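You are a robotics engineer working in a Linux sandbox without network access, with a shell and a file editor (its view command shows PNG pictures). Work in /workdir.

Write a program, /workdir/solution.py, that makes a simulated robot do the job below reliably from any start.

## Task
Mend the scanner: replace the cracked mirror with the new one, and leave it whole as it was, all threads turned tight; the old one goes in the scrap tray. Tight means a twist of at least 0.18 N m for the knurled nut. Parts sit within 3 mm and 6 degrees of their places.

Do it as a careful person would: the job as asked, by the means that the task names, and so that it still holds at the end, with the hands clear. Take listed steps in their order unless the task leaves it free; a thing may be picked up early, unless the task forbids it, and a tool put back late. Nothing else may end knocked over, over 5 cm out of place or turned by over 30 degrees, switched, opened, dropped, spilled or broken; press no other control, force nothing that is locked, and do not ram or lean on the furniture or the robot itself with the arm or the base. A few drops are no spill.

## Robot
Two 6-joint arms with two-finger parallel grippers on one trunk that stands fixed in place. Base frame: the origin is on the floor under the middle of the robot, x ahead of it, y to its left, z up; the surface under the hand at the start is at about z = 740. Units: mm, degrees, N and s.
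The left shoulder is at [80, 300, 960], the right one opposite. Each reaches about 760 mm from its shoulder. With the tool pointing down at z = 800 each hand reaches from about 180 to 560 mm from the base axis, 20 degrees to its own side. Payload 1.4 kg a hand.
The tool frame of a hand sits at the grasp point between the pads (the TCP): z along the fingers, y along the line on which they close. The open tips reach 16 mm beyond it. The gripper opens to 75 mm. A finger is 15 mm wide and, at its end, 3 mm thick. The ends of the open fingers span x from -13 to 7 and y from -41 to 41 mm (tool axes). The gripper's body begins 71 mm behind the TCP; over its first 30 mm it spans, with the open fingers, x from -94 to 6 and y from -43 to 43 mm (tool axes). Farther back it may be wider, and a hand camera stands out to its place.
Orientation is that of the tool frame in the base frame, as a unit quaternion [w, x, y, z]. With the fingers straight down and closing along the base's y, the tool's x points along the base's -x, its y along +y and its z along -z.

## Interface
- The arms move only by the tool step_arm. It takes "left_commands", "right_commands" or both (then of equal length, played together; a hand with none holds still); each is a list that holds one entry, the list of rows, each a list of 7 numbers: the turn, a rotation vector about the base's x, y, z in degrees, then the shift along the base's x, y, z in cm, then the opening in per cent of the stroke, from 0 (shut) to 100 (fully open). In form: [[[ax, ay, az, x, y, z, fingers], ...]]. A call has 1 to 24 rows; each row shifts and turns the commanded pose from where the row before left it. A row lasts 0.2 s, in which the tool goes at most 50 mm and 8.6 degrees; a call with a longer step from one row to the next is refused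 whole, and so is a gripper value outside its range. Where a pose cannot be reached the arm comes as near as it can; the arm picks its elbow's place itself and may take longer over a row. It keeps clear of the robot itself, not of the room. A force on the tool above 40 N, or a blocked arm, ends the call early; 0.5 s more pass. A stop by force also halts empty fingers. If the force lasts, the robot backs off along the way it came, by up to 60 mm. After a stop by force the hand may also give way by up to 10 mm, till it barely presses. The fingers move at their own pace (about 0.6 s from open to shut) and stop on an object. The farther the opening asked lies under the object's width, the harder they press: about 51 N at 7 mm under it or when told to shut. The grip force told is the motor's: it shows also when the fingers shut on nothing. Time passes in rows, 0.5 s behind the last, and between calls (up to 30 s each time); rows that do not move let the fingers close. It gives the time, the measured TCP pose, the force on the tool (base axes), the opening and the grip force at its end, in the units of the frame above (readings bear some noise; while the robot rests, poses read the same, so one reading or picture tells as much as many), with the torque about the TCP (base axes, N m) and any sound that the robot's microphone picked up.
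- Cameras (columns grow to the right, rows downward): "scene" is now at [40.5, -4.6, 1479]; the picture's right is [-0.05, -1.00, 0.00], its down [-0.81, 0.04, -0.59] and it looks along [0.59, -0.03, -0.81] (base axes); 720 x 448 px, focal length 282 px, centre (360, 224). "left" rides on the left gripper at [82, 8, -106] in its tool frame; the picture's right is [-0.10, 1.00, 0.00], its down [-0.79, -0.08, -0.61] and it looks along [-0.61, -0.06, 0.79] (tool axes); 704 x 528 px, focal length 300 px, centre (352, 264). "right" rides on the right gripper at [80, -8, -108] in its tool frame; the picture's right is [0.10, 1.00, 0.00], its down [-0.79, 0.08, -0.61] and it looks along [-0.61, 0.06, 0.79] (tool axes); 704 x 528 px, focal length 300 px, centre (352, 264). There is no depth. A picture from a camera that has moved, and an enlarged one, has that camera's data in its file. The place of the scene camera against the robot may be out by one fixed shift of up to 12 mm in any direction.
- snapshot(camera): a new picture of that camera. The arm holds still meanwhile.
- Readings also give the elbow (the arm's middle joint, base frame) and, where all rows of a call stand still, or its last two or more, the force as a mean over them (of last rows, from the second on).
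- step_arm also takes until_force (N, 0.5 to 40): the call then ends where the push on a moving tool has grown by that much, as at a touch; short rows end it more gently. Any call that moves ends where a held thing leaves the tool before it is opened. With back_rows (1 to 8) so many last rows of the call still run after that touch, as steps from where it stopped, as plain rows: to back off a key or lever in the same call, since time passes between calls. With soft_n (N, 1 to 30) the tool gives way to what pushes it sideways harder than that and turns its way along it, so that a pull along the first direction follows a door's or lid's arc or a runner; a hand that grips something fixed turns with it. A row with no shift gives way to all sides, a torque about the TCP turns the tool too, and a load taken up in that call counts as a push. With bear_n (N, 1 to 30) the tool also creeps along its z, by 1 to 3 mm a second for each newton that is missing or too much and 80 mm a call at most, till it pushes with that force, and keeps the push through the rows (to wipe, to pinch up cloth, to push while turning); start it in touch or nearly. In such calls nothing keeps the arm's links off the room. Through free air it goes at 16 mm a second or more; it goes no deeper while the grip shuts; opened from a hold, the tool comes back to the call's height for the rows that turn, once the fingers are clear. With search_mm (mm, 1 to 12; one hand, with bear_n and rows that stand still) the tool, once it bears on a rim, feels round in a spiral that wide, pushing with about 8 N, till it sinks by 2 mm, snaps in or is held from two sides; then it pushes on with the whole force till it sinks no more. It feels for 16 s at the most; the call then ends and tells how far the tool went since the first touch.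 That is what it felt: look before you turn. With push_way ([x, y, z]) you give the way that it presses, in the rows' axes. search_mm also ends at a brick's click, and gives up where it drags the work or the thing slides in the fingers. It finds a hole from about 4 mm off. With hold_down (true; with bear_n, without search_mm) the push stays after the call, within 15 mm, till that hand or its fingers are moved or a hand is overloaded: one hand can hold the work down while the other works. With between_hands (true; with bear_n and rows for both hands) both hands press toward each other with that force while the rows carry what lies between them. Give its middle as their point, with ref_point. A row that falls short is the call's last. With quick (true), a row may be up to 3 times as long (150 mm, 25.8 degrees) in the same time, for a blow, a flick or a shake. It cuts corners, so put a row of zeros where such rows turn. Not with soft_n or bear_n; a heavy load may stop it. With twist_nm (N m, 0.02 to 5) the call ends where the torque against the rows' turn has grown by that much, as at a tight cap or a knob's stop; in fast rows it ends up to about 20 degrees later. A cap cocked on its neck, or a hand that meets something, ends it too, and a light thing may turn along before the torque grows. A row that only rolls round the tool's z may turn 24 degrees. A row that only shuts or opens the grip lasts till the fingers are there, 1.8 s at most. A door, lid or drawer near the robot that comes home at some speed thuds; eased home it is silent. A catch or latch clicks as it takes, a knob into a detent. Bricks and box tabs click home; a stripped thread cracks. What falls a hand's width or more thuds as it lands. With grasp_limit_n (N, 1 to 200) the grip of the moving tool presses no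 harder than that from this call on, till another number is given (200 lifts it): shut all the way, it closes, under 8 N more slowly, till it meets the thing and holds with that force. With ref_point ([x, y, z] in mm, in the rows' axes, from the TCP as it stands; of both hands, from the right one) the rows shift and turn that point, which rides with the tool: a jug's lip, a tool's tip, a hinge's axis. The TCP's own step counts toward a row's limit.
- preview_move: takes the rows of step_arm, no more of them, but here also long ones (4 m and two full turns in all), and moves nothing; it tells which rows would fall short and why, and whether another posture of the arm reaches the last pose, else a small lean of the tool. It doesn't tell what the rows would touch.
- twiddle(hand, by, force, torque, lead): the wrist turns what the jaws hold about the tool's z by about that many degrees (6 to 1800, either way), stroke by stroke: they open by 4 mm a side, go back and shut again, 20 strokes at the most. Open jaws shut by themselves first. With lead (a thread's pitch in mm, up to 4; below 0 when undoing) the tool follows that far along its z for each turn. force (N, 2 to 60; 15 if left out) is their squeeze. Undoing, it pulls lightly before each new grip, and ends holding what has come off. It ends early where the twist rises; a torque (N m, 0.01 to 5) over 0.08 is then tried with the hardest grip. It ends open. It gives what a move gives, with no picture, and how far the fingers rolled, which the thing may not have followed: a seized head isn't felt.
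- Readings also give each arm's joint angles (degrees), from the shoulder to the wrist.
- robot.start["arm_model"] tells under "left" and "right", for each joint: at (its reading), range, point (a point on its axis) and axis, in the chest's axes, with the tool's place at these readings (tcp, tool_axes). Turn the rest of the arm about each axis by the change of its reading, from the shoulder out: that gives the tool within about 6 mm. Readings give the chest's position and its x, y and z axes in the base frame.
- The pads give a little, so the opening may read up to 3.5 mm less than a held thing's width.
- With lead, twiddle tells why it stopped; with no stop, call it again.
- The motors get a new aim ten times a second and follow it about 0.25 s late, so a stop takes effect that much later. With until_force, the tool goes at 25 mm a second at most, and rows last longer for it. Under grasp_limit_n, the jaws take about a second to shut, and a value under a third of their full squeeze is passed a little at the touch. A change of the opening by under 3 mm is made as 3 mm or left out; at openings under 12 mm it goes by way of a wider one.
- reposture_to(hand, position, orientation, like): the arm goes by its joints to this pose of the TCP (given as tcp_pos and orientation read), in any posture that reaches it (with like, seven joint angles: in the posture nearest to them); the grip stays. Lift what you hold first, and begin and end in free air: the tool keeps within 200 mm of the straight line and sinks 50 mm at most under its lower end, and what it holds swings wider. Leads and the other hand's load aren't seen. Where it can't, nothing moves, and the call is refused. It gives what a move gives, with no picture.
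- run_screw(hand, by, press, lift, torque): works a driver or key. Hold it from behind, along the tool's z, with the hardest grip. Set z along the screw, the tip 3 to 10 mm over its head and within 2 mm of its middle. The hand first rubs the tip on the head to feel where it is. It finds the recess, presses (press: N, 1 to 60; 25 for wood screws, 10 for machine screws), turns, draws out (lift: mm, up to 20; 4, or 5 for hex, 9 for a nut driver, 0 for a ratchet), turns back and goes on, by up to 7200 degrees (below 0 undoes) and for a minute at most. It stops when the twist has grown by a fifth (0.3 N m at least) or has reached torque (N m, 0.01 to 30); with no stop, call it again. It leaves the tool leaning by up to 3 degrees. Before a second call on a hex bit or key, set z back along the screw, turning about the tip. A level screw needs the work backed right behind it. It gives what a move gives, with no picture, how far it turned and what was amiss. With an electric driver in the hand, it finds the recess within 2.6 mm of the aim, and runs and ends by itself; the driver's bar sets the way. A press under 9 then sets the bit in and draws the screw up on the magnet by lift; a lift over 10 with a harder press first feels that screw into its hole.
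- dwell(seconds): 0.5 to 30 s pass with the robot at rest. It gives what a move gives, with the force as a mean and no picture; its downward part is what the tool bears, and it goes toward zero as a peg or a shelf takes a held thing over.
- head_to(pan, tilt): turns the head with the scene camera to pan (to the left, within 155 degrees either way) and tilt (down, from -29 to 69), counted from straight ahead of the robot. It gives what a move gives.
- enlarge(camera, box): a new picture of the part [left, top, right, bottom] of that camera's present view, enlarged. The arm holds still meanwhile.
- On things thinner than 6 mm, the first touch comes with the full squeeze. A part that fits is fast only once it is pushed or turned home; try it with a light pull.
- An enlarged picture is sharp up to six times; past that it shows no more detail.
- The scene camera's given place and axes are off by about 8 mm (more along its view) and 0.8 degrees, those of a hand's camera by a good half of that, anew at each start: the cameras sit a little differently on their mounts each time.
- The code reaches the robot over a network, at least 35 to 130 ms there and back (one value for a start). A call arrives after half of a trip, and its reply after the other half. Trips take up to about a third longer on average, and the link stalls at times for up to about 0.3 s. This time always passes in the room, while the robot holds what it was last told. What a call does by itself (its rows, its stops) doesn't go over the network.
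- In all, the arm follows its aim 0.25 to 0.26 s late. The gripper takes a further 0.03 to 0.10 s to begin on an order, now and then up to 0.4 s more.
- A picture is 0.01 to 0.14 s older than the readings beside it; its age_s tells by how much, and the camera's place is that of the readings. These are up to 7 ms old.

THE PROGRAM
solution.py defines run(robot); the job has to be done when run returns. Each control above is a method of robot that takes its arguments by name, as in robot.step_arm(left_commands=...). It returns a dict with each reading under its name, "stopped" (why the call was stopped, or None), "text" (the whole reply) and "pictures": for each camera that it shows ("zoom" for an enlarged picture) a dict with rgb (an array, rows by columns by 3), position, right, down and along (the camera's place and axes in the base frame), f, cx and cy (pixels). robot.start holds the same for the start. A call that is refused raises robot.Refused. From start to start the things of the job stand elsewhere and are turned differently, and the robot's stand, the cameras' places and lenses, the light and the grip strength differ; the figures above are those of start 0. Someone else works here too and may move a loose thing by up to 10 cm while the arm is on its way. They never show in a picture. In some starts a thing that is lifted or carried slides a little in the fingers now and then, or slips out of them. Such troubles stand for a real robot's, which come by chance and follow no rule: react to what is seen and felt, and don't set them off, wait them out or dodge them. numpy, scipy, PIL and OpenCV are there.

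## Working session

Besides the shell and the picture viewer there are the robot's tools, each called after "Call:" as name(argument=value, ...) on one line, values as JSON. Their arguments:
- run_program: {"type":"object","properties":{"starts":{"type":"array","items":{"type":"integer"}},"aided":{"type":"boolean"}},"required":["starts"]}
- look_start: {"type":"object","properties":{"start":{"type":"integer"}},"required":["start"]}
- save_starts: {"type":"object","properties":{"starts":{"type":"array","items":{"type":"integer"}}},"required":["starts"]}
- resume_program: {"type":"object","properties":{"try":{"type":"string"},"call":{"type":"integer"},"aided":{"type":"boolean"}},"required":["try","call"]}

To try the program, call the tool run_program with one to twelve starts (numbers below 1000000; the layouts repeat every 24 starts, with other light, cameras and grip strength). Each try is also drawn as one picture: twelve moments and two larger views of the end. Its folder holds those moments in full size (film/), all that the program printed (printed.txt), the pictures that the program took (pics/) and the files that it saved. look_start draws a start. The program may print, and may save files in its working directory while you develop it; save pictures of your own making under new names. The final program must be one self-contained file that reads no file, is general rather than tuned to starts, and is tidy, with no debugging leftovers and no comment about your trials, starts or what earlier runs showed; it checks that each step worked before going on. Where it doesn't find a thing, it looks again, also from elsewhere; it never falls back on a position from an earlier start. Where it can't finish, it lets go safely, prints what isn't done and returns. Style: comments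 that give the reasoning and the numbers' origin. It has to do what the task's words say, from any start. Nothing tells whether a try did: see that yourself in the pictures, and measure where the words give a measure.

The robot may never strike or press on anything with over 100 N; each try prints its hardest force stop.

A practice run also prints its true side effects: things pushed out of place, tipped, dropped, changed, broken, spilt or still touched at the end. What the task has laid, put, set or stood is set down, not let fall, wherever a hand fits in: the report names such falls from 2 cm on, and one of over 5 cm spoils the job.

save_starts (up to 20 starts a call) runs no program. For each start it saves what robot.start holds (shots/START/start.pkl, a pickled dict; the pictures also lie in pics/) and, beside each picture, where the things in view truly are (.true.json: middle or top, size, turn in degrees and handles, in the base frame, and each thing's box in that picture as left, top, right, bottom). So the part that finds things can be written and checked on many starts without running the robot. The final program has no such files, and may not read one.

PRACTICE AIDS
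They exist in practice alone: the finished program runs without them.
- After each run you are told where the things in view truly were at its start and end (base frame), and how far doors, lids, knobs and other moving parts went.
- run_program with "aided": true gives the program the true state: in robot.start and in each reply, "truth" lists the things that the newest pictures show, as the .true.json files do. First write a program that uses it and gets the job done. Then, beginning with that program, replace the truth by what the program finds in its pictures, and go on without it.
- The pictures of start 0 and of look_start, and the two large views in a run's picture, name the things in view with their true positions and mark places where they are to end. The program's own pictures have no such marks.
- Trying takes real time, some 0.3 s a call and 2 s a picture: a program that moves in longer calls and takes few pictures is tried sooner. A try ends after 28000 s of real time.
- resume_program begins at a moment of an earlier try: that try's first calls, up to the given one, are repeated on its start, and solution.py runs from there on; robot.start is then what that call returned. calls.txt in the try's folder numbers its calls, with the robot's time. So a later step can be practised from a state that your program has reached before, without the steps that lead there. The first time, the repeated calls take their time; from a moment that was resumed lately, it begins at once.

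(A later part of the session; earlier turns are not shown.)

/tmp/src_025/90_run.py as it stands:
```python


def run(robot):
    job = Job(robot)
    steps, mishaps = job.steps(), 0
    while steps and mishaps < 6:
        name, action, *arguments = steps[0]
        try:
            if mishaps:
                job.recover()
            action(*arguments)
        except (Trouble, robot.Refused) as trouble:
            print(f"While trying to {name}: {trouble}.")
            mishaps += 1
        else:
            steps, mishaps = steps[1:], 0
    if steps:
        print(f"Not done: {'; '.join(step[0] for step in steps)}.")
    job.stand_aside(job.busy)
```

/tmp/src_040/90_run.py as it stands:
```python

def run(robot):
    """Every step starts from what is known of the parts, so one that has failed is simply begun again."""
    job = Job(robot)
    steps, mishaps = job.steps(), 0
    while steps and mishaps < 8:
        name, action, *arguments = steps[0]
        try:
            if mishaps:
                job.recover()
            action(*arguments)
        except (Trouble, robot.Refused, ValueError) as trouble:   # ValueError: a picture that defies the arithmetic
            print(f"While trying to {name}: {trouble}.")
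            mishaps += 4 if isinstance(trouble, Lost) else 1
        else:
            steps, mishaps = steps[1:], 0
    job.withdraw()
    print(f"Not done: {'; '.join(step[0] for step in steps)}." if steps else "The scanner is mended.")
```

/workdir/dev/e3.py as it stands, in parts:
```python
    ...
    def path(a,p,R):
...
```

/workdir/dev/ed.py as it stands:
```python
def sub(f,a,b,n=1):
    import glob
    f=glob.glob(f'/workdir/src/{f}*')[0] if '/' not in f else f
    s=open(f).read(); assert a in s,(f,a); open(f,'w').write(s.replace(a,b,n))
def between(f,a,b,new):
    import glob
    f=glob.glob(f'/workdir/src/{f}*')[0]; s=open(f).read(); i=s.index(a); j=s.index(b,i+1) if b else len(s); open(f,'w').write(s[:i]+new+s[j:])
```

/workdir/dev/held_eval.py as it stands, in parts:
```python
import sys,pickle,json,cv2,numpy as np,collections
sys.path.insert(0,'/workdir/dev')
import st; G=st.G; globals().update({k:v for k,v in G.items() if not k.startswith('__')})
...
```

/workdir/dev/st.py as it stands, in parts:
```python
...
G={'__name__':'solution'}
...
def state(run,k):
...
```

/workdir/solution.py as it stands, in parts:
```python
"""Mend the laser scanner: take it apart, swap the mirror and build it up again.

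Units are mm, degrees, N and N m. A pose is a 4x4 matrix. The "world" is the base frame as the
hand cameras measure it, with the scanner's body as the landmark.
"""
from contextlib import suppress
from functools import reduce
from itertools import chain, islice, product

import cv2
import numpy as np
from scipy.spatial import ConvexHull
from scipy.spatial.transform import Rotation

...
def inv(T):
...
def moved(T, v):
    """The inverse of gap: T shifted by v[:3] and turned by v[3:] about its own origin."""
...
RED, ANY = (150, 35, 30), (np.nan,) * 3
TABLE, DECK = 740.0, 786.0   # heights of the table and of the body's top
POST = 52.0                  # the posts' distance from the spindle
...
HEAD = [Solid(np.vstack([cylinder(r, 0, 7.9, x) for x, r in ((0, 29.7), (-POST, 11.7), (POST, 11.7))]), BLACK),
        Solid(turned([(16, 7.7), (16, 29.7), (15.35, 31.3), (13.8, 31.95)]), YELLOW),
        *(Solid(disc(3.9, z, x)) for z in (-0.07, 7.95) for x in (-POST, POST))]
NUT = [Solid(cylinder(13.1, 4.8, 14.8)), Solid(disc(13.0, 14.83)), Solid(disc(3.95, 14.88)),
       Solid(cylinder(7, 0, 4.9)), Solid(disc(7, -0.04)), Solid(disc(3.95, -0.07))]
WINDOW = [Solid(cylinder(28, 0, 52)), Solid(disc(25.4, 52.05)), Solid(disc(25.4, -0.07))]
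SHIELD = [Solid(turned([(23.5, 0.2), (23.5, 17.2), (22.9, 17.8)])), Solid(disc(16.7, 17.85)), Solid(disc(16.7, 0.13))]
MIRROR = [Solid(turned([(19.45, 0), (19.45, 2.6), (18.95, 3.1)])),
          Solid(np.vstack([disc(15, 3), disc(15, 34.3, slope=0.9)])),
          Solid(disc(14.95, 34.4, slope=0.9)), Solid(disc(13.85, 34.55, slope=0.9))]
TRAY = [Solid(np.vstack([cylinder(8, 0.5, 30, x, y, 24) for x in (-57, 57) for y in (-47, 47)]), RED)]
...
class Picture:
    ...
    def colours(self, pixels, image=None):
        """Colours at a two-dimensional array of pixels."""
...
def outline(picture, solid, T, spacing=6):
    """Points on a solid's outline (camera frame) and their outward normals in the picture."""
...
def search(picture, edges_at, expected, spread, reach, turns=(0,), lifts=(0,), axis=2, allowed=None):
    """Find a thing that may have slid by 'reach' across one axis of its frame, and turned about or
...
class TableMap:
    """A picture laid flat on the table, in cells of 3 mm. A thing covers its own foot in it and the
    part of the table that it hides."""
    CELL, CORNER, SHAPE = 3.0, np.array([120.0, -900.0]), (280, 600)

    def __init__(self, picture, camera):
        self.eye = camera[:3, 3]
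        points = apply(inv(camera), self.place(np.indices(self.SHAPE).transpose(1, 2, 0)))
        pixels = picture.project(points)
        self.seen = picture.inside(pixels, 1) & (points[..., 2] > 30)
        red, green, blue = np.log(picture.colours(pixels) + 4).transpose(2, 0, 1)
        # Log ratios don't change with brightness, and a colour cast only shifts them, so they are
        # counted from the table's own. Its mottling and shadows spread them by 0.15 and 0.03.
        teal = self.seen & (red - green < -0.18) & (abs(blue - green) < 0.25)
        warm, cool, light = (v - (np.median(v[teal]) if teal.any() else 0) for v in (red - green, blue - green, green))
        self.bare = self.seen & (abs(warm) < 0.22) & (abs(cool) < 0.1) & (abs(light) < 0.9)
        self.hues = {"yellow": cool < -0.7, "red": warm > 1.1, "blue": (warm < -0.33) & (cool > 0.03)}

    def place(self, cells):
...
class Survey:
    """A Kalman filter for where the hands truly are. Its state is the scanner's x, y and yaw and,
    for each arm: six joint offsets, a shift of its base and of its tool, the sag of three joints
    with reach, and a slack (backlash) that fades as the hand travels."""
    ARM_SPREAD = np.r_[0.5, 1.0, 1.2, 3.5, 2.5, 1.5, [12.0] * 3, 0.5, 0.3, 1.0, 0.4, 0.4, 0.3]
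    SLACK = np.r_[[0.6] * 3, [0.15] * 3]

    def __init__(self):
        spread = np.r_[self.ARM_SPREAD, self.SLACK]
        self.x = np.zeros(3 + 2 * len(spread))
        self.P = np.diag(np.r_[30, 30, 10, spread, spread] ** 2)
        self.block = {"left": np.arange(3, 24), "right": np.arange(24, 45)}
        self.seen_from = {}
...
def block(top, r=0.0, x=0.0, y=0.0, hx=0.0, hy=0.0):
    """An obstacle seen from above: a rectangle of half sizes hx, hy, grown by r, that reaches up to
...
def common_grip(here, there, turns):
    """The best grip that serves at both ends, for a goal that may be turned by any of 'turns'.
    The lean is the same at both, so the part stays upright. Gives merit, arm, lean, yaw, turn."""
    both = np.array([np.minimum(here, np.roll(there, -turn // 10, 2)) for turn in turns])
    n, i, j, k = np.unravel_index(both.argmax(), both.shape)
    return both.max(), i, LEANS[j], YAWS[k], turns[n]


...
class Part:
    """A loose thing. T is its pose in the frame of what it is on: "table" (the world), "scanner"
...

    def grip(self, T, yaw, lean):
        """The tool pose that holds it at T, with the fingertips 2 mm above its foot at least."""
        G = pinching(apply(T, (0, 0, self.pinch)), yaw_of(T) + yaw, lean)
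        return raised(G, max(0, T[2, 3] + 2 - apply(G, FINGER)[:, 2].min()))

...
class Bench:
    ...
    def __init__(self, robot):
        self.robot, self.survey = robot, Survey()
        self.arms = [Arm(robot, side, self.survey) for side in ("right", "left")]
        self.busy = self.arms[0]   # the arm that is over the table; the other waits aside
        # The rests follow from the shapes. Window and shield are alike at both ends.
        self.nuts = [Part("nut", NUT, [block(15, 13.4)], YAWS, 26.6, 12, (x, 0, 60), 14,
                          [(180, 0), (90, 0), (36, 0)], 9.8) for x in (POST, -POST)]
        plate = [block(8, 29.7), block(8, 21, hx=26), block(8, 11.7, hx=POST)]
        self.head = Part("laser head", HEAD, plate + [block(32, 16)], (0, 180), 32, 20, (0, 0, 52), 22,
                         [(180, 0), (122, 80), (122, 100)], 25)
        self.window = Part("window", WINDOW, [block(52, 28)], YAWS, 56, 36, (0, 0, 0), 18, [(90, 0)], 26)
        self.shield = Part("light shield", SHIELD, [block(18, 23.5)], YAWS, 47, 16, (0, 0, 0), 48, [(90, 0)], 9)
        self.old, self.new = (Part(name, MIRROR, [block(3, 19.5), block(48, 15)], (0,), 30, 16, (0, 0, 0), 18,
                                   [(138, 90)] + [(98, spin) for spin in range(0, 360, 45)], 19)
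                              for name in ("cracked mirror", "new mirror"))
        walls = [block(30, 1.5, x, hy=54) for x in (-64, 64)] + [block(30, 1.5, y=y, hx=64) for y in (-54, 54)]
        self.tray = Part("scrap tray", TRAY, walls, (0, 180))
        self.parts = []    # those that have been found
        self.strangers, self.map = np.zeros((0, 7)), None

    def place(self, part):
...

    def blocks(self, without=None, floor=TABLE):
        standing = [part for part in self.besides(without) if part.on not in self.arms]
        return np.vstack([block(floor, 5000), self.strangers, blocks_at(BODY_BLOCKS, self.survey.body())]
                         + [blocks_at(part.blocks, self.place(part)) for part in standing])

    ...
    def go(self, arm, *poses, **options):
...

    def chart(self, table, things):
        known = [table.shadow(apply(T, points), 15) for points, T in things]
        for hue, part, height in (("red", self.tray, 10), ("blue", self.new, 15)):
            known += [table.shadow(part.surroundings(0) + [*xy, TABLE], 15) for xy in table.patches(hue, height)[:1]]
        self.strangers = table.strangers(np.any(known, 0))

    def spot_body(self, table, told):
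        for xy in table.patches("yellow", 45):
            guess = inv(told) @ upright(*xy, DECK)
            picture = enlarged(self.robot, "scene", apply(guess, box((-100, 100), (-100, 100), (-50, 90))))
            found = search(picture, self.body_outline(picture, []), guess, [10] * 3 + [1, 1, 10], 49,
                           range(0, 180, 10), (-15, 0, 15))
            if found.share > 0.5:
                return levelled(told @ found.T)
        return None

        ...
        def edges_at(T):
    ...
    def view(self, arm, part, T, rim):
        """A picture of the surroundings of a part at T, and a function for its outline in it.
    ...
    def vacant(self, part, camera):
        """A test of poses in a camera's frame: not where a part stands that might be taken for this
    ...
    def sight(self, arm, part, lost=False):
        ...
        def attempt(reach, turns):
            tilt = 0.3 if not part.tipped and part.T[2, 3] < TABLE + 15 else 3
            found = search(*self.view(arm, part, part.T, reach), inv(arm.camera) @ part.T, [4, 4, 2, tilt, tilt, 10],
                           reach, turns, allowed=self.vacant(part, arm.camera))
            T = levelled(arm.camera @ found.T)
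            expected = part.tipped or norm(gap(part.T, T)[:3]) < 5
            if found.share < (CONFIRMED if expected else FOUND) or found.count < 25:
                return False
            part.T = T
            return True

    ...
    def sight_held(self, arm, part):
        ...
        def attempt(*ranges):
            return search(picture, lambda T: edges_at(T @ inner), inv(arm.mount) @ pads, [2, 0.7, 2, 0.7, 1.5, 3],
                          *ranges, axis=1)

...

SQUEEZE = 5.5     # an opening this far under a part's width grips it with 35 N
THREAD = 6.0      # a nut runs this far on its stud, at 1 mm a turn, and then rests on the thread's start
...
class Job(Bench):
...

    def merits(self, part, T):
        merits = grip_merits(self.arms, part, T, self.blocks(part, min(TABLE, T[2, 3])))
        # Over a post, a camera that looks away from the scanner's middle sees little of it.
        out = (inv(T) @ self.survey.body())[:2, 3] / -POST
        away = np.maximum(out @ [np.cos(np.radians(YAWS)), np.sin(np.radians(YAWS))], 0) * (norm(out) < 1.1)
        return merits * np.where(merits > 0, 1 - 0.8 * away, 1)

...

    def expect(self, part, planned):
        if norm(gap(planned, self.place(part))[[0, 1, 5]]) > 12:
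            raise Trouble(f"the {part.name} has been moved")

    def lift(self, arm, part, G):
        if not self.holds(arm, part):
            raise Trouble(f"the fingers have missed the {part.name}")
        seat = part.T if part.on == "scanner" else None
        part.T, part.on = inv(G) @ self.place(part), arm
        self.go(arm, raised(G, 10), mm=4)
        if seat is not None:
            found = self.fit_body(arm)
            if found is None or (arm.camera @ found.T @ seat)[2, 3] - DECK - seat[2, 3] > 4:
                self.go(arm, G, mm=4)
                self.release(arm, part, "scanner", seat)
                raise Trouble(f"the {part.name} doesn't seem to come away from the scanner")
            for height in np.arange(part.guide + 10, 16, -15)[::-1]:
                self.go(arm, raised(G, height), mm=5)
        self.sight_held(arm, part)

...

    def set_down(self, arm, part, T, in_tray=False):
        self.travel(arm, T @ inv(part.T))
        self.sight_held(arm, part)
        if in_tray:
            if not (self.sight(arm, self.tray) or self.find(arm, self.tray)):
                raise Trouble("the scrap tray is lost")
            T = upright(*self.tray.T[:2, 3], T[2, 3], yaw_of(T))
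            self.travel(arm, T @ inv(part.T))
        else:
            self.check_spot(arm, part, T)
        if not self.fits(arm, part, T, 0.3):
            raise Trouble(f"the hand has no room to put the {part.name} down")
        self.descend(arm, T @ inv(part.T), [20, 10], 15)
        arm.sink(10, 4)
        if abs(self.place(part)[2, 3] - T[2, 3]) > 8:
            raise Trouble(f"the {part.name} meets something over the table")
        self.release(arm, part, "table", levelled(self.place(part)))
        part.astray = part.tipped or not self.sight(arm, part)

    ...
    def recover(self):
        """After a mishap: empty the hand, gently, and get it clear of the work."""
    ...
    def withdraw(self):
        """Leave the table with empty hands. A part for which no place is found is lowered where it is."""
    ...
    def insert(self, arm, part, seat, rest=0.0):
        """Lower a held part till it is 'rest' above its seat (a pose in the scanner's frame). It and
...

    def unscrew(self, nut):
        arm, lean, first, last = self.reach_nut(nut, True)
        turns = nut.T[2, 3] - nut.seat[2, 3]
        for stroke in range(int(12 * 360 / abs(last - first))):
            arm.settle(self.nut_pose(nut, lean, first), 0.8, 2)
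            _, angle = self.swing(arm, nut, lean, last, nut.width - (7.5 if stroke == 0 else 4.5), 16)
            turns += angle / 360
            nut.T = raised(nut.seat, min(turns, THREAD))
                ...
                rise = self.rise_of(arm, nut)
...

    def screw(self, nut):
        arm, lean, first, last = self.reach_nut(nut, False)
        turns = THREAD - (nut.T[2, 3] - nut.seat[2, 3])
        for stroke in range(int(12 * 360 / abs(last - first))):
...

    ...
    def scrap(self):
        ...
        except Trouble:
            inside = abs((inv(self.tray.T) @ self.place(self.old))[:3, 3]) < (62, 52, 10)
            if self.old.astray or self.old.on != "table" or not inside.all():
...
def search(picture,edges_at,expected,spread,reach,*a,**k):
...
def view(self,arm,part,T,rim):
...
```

```bash
cd /workdir && for s in 120 124 125; do grep -B22 "no room to fit" runs/040_start$s/trace.txt | grep -E "< plan|> pick|sight_held|TROUBLE|> insert" | sed 's/  */ /g' | cut -c1-190; done; grep -B8 -A3 "nut has been moved" runs/040_start125/trace.txt | sed 's/  */ /g' | cut -c1-170
```

```text
< plan new mirror [499.2 -281.4 786.0 y-82.6 t0.0] (0) = (right 10 0 [499.2 -281.4 786.0 y-82.6 t0.0] True) 
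> pick right new mirror 10 0 call 457 t 769.3
 < sight_held right new mirror = True F[-0.1 0.2 -2.1] Tz 0.02 w 29.2 part-in-body [ 222.1 39.7 -36.3 1.6 0.6 -163.6]
> insert right new mirror [0.0 0.0 0.0 y180.0 t0.0] 0.0 call 469 t 787.0
 < sight_held right new mirror = True F[-3.1 0.3 -1. ] Tz 0.05 w 29.2 part-in-body [ 1.8 0.4 106.1 -0.2 2.6 4.3]
!!! TROUBLE the hand has no room to fit the new mirror
< plan new mirror [449.3 -62.1 786.0 y-94.8 t0.0] (0) = (right 10 170 [449.3 -62.1 786.0 y-94.8 t0.0] True) 
> pick right new mirror 10 170 call 518 t 941.0
 < sight_held right new mirror = True F[ 0.6 0. -1.9] Tz 0.01 w 28.7 part-in-body [-134.1 85.2 -37.9 -0.2 0.1 -56. ]
> insert right new mirror [0.0 0.0 0.0 y180.0 t0.0] 0.0 call 533 t 960.7
 < sight_held right new mirror = True F[-4.4 -2.7 -1.1] Tz -0.01 w 28.7 part-in-body [ -1.6 -0. 103. -0.6 -2.6 -4.4]
 < sight_held right new mirror = True F[-3.9 -2.7 -0.6] Tz -0.03 w 28.7 part-in-body [ 0.6 0. 29.6 0. -0.4 -0.9]
!!! TROUBLE the hand has no room to fit the new mirror
< plan new mirror [495.5 31.7 786.0 y-178.1 t0.0] (0) = (right 20 220 [495.5 31.7 786.0 y-178.1 t0.0] True) 
> pick right new mirror 20 220 call 519 t 986.7
 < sight_held right new mirror = True F[ 2.9 0.9 -1.4] Tz 0.03 w 29.1 part-in-body [ 25.2 -210.2 -43. -1.3 4.9 -51.8]
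> insert right new mirror [0.0 0.0 0.0 y180.0 t0.0] 0.0 call 534 t 1006.3
 < sight_held right new mirror = True F[-4.4 -3. -1.4] Tz -0.03 w 29.1 part-in-body [ -1.6 -2.7 107.3 0.7 -1.1 1.3]
 < sight_held right new mirror = True F[-0.3 -0.2 0.5] Tz -0.01 w 29.1 part-in-body [-0.1 -0.1 33.1 3.1 -4. -0.3]
!!! TROUBLE the hand has no room to fit the new mirror
< sight left nut False = True [451.0 129.6 737.2 y59.5 t0.0][]
> plan nut [547.8 33.5 846.0 y2.0 t0.0] range(0, 360, 10) call 853 t 1526.5
< plan nut [547.8 33.5 846.0 y2.0 t0.0] range(0, 360, 10) = (left 40 280 [547.8 33.5 846.0 y2.0 t0.0] True) 
> pick left nut 40 280 call 853 t 1526.5
 fit#212 reach 10 n 14 share 0.16 [ 4. 0.8 0.1 0. -0. 0.1] 0.1s
 fit#213 reach 120 n 66 share 0.77 [-88.7 47.4 0.2 0. -0.1 -2. ] 1.1s
 fit#214 reach 10 n 75 share 0.76 [ 0.1 0.3 0.1 0.1 -0.1 -1.7] 0.1s
 < sight left nut = True [365.0 77.6 737.5 y55.7 t0.0][]
!!! TROUBLE the nut has been moved
> recover call 859 t 1533.2
 < grip 44.2 = None F[-0.2 0.3 0.2] Tz -0.04 w 44.2
=== step 13 put a nut on and turn it tight call 862 t 1541.4
```

```bash
cd /workdir && for d in runs/040_start*; do echo -n "${d: -3} "; grep -E "sight_seated \w+ (new|cracked) mirror" $d/trace.txt | sed -E 's/.*= //' | tr '\n' ' '; echo; done; grep -n "turns\b" src/60_bench.py src/70_job.py | cut -c1-170
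```

```text
120 [0.3 -0.0 -0.1 y180.0 t0.1]  [0.1 -0.3 0.7 y-178.2 t0.6]  
121 [0.0 0.4 0.0 y-179.8 t0.1]  [0.1 -0.3 0.4 y179.8 t0.6]  
122 [0.2 0.2 -0.3 y179.5 t0.1]  [0.3 -0.1 0.4 y-178.6 t0.6]  
123 [-0.0 0.2 -0.2 y179.6 t0.1]  [0.1 -0.1 0.1 y-179.9 t0.5]  
124 [-0.2 0.4 0.1 y179.8 t0.0]  [0.1 -0.0 0.3 y-177.5 t0.6]  
125 [0.0 0.2 -0.3 y179.5 t0.0]  [-0.1 -0.4 0.3 y-179.8 t0.1]  
126 [-0.1 0.3 -0.0 y-179.7 t0.2]  [-0.3 0.2 0.7 y179.6 t0.7]  
127 [0.1 0.4 -0.1 y-179.9 t0.1]  [0.0 -0.3 0.4 y-179.6 t0.3]  
128 [-0.1 0.4 -0.2 y-179.0 t0.0]  [0.1 -0.1 -0.1 y-180.0 t0.3]  
129 [-0.2 -0.3 -0.0 y-179.8 t0.1]  [-0.3 -0.1 0.1 y-179.9 t0.3]  
130 [-0.2 0.1 0.2 y179.6 t0.1]  [0.4 -0.3 0.1 y-179.6 t0.4]  
131 [0.0 0.2 -0.2 y-179.4 t0.1]  [-0.0 -0.2 0.5 y178.3 t0.5]  
src/60_bench.py:8:    seat it meets the first guide 'guide' above it. 'turns' are the yaws at which it looks alike.
src/60_bench.py:11:    def __init__(self, name, model, blocks, turns=YAWS, width=0, pinch=0, seat=(0, 0, 0), guide=0, rests=(), waist=0):
src/60_bench.py:15:        self.standing = model, blocks, turns, width, pinch
src/60_bench.py:21:        self.model, self.blocks, self.turns, self.width, self.pinch = self.standing
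src/60_bench.py:28:            self.lie, self.turns = raised(lie, self.pinch), self.turns if tilt == 180 else (0,)
src/60_bench.py:49:        return range(0, 360 // len(self.turns), 20 if self.radius < 30 else 10)
src/60_bench.py:148:    def viewpoints(self, arm, p, turns=(0, 45, -45, 85, -85)):
src/60_bench.py:151:        for turn in turns:
src/60_bench.py:313:        def attempt(reach, turns):
src/60_bench.py:316:                           reach, turns, allowed=self.vacant(part, arm.camera))
src/60_bench.py:392:    def sight_seated(self, arm, part, spread, turns=(0,), lifts=(0,)):
src/60_bench.py:396:                       spread, 0, turns, lifts)
src/70_job.py:8:TIGHT = 0.36      # the twist to be read, friction (0.1 at most) included; at 0.5 the scanner turns on the table
src/70_job.py:49:    def plan(self, part, goal, turns):
src/70_job.py:61:            merit, i, lean, yaw, turn = common_grip(here, there, turns)
src/70_job.py:69:                    merit = min(merit, common_grip(np.roll(between, -turn // 10, 2), there, turns)[0])
src/70_job.py:82:        yaws = (0, 180) if part.tipped and len(part.turns) <= 2 else YAWS
src/70_job.py:285:            arm, lean, yaw, T, last = self.plan(part, T, part.turns if goal == "seat" else YAWS)
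src/70_job.py:346:        turns = nut.T[2, 3] - nut.seat[2, 3]
src/70_job.py:350:            turns += angle / 360
src/70_job.py:351:            nut.T = raised(nut.seat, min(turns, THREAD))
src/70_job.py:353:            if stroke % 3 == 0 or turns > THREAD + 1:
src/70_job.py:355:                if rise is not None and rise < min(turns, THREAD) - 1.2:   # the fingers have slipped on it
src/70_job.py:356:                    turns = max(rise, 0)
src/70_job.py:357:                if turns > THREAD + 1:
src/70_job.py:363:        turns = THREAD - (nut.T[2, 3] - nut.seat[2, 3])
src/70_job.py:367:            turns += angle / 360
src/70_job.py:368:            nut.T = raised(nut.seat, max(THREAD - turns, 0))
src/70_job.py:370:            if stroke % 3 == 2 or not free or turns > THREAD + 1.5:
src/70_job.py:372:                if rise is not None and rise > max(THREAD - turns, 0) + 1.5:
src/70_job.py:373:                    turns = max(THREAD - rise, 0)
src/70_job.py:374:                elif turns > THREAD - 1.5 and not free or turns > THREAD + 1.5:
src/70_job.py:421:            T = self.sight_seated(self.busy, self.old, [1, 1, 1, 0.3, 0.3, 10], turns=range(0, 360, 30)) \
```

View /workdir/runs/040_start125/film.png

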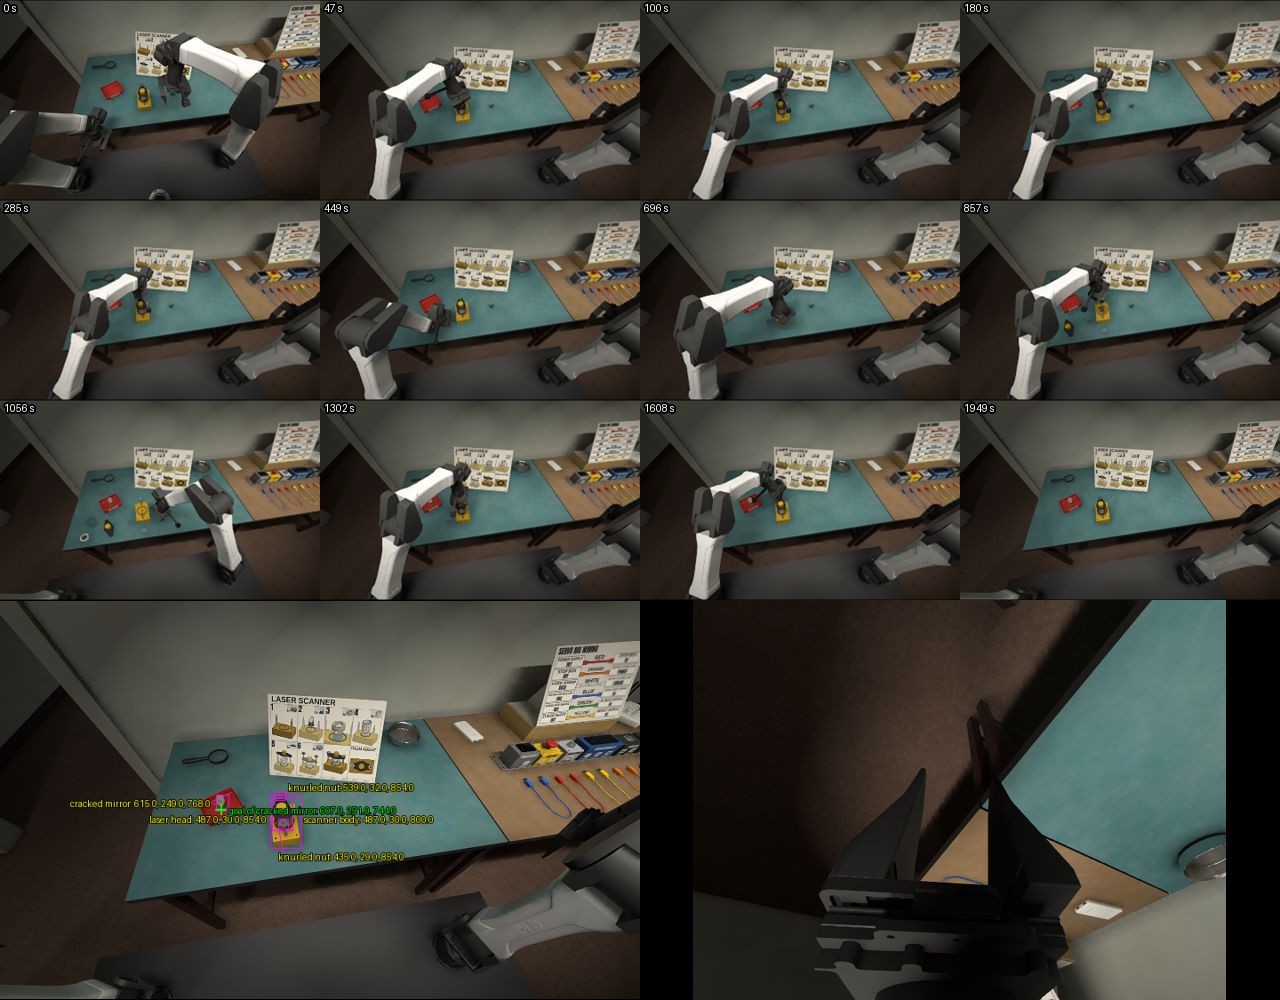

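```bash
cd /workdir && cat > /tmp/p.py <<'E'
import sys; sys.path.insert(0,'/workdir/dev')
from ed import *
sub('60','''    def grip(self, T, yaw, lean):''','''    def yaw_spread(self, degrees):
        """How far a fit may turn it. A picture can't tell a round part's yaw, so that is kept as reckoned."""
        return degrees if len(self.turns) <= 2 else 0.05

    def grip(self, T, yaw, lean):''')
sub('60','''            found = search(*self.view(arm, part, part.T, reach), inv(arm.camera) @ part.T, [4, 4, 2, tilt, tilt, 10],
                           reach, turns, allowed=self.vacant(part, arm.camera))''',
'''            spread = [4, 4, 2, tilt, tilt, part.yaw_spread(10)]
            found = search(*self.view(arm, part, part.T, reach), inv(arm.camera) @ part.T, spread,
                           reach, turns, allowed=self.vacant(part, arm.camera))''')
sub('60','''            return search(picture, lambda T: edges_at(T @ inner), inv(arm.mount) @ pads, [2, 0.7, 2, 0.7, 1.5, 3],
                          *ranges, axis=1)''','''            spread = [2, 0.7, 2, 0.7, 1.5, part.yaw_spread(3)]
            return search(picture, lambda T: edges_at(T @ inner), inv(arm.mount) @ pads, spread, *ranges, axis=1)''')
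sub('50','''    both = np.array([np.minimum(here, np.roll(there, -turn // 10, 2)) for turn in turns])
''','''    both = np.array([np.minimum(here, np.roll(there, -turn // 10, 2)) for turn in turns])
    both[0] += 0.15 * (both[0] > 0)   # rather the way round that it was
''')
E
python3 /tmp/p.py; ./build.sh; awk 'length>120{print FILENAME": "FNR": "length}' solution.py; python3 - <<'E'
import ast,re,collections
src=open('/workdir/solution.py').read(); t=ast.parse(src)
names=collections.Counter(re.findall(r'[A-Za-z_]\w*',re.sub(r'#.*|"""[\s\S]*?"""','',src)))
for n in ast.walk(t):
    if isinstance(n,(ast.FunctionDef,ast.ClassDef)) and names[n.name]<2: print('unused def',n.name)
    if isinstance(n,ast.Attribute) and isinstance(n.ctx,ast.Store) and names[n.attr]<2: print('unused attr',n.attr)
    if isinstance(n,ast.Name) and isinstance(n.ctx,ast.Store) and names[n.id]<2: print('unused name',n.id)
    if isinstance(n,ast.alias) and names[(n.asname or n.name)]<2: print('unused import',n.name)
E
grep -n -i -E "trial|start [0-9]|run [0-9]|earlier|debug|measured in|seen so far|test" solution.py; wc -l solution.py; cat build.sh
```

```text
153:# The sizes were measured in many pictures of the parts. The body's origin is the middle of its
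1172:        """A test of poses in a camera's frame: not where a part stands that might be taken for this
1179:        def test(T):
1184:        return test
1766 solution.py
#!/bin/bash
cd /workdir; cat src/*.py > solution.py
for f in "$@"; do cat $f >> solution.py; done
python3 -m py_compile solution.py
```

```bash
cd /workdir && cat > /tmp/p.py <<'E'
import sys; sys.path.insert(0,'/workdir/dev')
from ed import *
between('10','"""Mend the laser','from contextlib','''"""Mend the laser scanner: take it apart, swap the mirror and build it up again.

The head's camera finds the things by their colours. From then on the hands' cameras measure them,
by fitting the outlines of their shapes. The arms' readings are some degrees off, far more than a
nut on its stud allows, so each look at the scanner also corrects a model of the arm that looks.
Nuts, laser head, window and light shield come off in that order and wait on free places of the
table; the mirrors are swapped; all goes back in the reverse order. A part is looked at before it is
taken, while it is held and after it is put down, and is searched for if it has slipped or been moved.

Units are mm, degrees, N and N m. A pose is a 4x4 matrix. The "world" is the base frame as the
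hand cameras measure it, with the scanner's body as the landmark.
"""
''')
sub('20','''TABLE, DECK = 740.0, 786.0   # heights of the table and of the body's top''',
'''TABLE, DECK = 740.0, 786.0   # heights of the table (task description) and of the body's top, 46 mm over it''')
sub('20','''# The sizes were measured in many pictures of the parts. The body's origin is the middle of its
# top, every other part's is the middle of its foot.''','''# The sizes are those of the parts themselves, measured in close pictures. The body's origin is the
# middle of its top, every other part's is the middle of its foot.''')
sub('35','''    CELL, CORNER, SHAPE = 3.0, np.array([120.0, -900.0]), (280, 600)''',
'''    CELL, CORNER, SHAPE = 3.0, np.array([120.0, -900.0]), (280, 600)   # all that the arms reach in front''')
sub('35','''        self.hues = {"yellow"''','''        # Each limit lies about halfway between the table's colour and that of body, tray or new mirror.
        self.hues = {"yellow"''')
sub('40','''    ARM_SPREAD = np.r_''','''    # The task gives some millimetres and 2 to 6 degrees in all, most of which lies in the light wrist.
    ARM_SPREAD = np.r_''')
between('60','''        # The rests follow from the shapes.''','''        walls = [block(30''','''        # Grips lie low enough for the pads' ends and high enough for the fingers to clear the scanner.
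        # The rests follow from the shapes. Window and shield are alike at both ends.
        self.nuts = [Part("nut", NUT, [block(15, 13.4)], width=26.6, pinch=12, seat=(x, 0, 60), guide=14,
                          rests=[(180, 0), (90, 0), (36, 0)], waist=9.8) for x in (POST, -POST)]
        plate = [block(8, 29.7), block(8, 21, hx=26), block(8, 11.7, hx=POST)]
        self.head = Part("laser head", HEAD, plate + [block(32, 16)], turns=(0, 180), width=32, pinch=20,
                         seat=(0, 0, 52), guide=22, rests=[(180, 0), (122, 80), (122, 100)], waist=25)
        self.window = Part("window", WINDOW, [block(52, 28)], width=56, pinch=36, guide=18, rests=[(90, 0)], waist=26)
        self.shield = Part("light shield", SHIELD, [block(18, 23.5)], width=47, pinch=16, guide=48,
                           rests=[(90, 0)], waist=9)
        self.old, self.new = (Part(name, MIRROR, [block(3, 19.5), block(48, 15)], turns=(0,), width=30, pinch=16,
                                   guide=18, rests=[(138, 90)] + [(98, spin) for spin in range(0, 360, 45)], waist=19)
                              for name in ("cracked mirror", "new mirror"))
''')
sub('60','''self.tray = Part("scrap tray", TRAY, walls, (0, 180))''','''self.tray = Part("scrap tray", TRAY, walls, turns=(0, 180))''')
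sub('70','''SQUEEZE = 5.5     # an opening this far under a part's width grips it with 35 N''','''SQUEEZE = 5.5     # an opening this far under a part's width grips it with 35 N (7 mm give the full 51 N)''')
sub('70','''            inside = abs((inv(self.tray.T) @ self.place(self.old))[:3, 3]) < (62, 52, 10)''',
'''            inside = abs((inv(self.tray.T) @ self.place(self.old))[:3, 3]) < (62, 52, 10)   # within its walls''')
sub('70','''    def unscrew(self, nut):
''','''    def unscrew(self, nut):
        """Turn a nut up its thread stroke by stroke, and one turn more. The first stroke grips hardest,
        to break it loose; after that a lighter grip doesn't drag the scanner along."""
''')
sub('70','''    def screw(self, nut):
''','''    def screw(self, nut):
        """Run a nut down with a light grip, till the twist rises and the nut is seen to be at its seat."""
''')
sub('70','''    def lift(self, arm, part, G):
''','''    def lift(self, arm, part, G):
        """Raise a gripped part. If the scanner rises with it, it is still fast, and is put back."""
''')
sub('70','''    def set_down(self, arm, part, T, in_tray=False):
''','''    def set_down(self, arm, part, T, in_tray=False):
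        """Lower a held part at T till it bears on the table or in the tray, and only then let go."""
''')
sub('70','''    def expect(self, part, planned):
''','''    def expect(self, part, planned):
        """A grip that was planned for another place has to be planned anew."""
''')
sub('70','''    def merits(self, part, T):
''','''    def merits(self, part, T):
        """The merits of all grips on a part at T, among the things as they now stand."""
''')
sub('60','''    def chart(self, table, things):
''','''    def chart(self, table, things):
        """Note as obstacles all that the map shows besides these things, the tray and the new mirror."""
''')
sub('60','''    def spot_body(self, table, told):
''','''    def spot_body(self, table, told):
        """The scanner's pose as the head's camera sees it: a yellow patch that has the body's outline."""
''')
sub('60','''    def blocks(self, without=None, floor=TABLE):
''','''    def blocks(self, without=None, floor=TABLE):
        """All obstacles but one part, the table first."""
''')
open('/workdir/src/90_run.py','w').write('''

def run(robot):
    """Every step starts from what is known of the parts, so one that has failed is simply begun again:
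    eight times at most, or twice if that means searching the whole table."""
    job = Job(robot)
    steps, mishaps = job.steps(), 0
    while steps and mishaps < 8:
        name, action, *arguments = steps[0]
        try:
            if mishaps:
                job.recover()
            action(*arguments)
        except (Trouble, robot.Refused, ValueError, cv2.error) as trouble:   # the last two: a useless picture
            print(f"While trying to {name}: {trouble}.")
            mishaps += 4 if isinstance(trouble, Lost) else 1
        else:
            steps, mishaps = steps[1:], 0
    job.withdraw()
    print(f"Not done: {'; '.join(step[0] for step in steps)}." if steps else "The scanner is mended.")
''')
E
python3 /tmp/p.py; ./build.sh; awk 'length>120{print FILENAME": "FNR": "length}' solution.py; grep -n -B3 -A1 "^# -----" solution.py | cut -c1-80 | cat -A | grep -v "^--" | cut -c1-90 | head -60; python3 - <<'E'
import sys; sys.path.insert(0,'/workdir/dev')
import st, numpy as np
j=st.state('040_start120',8); n=st.G['Job'](j.robot)
al=lambda j:j.nuts+[j.head,j.window,j.shield,j.old,j.new,j.tray]
for a,b in zip(al(j),al(n)): print(a.name,all(np.array_equal(getattr(a,k),getattr(b,k)) for k in 'guide rests waist width pinch turns blocks'.split()),np.allclose(a.seat[:3,3],b.seat[:3,3]))
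E
```

```text
28-    """The whole table has been searched in vain."""$
29-$
30-$
31:# ---------------------------------------------------------------- poses$
32-$
105-norm = np.linalg.norm$
106-$
107-$
108:# ---------------------------------------------------------------- shapes$
109-$
194-    return solids + [Solid(box((-94, 8 + m), (-60, 60), (-100, -60 + m)), BL$
195-$
196-$
197:# ---------------------------------------------------------------- fitting s$
198-$
389-$
390-$
391-$
392:# ---------------------------------------------------------------- the table$
393-$
454-                blocks.append([*(a + b)[:2] / 2, top, np.arctan2(*(b - a)[1:$
455-        return np.reshape(blocks, (-1, 7))$
456-$
457:# ---------------------------------------------------------------- the arms$
458-$
719-$
720-$
721-$
722:# ---------------------------------------------------------------- planning $
723-$
881-    return None$
882-$
883-$
884:# ---------------------------------------------------------------- the thing$
885-$
1315-        return seen$
1316-$
1317-$
1318:# ---------------------------------------------------------------- the job$
1319-$
nut True True
nut True True
laser head True True
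window True True
light shield True True
cracked mirror True True
new mirror True True
scrap tray True True
```

```bash
cd /workdir && python3 - <<'E'
import glob
for i,f in enumerate(sorted(glob.glob('src/*.py'))):
    s=open(f).read().strip('\n')+'\n'; open(f,'w').write(('\n\n' if i else '')+s)
E
./build.sh; grep -c "DEV TRACE" solution.py; md5sum solution.py; cp -r src /tmp/src_041; cp solution.py /tmp/solution_041.py
```

```text
0
edfe727e18d2214fae53199592538b42  solution.py
```

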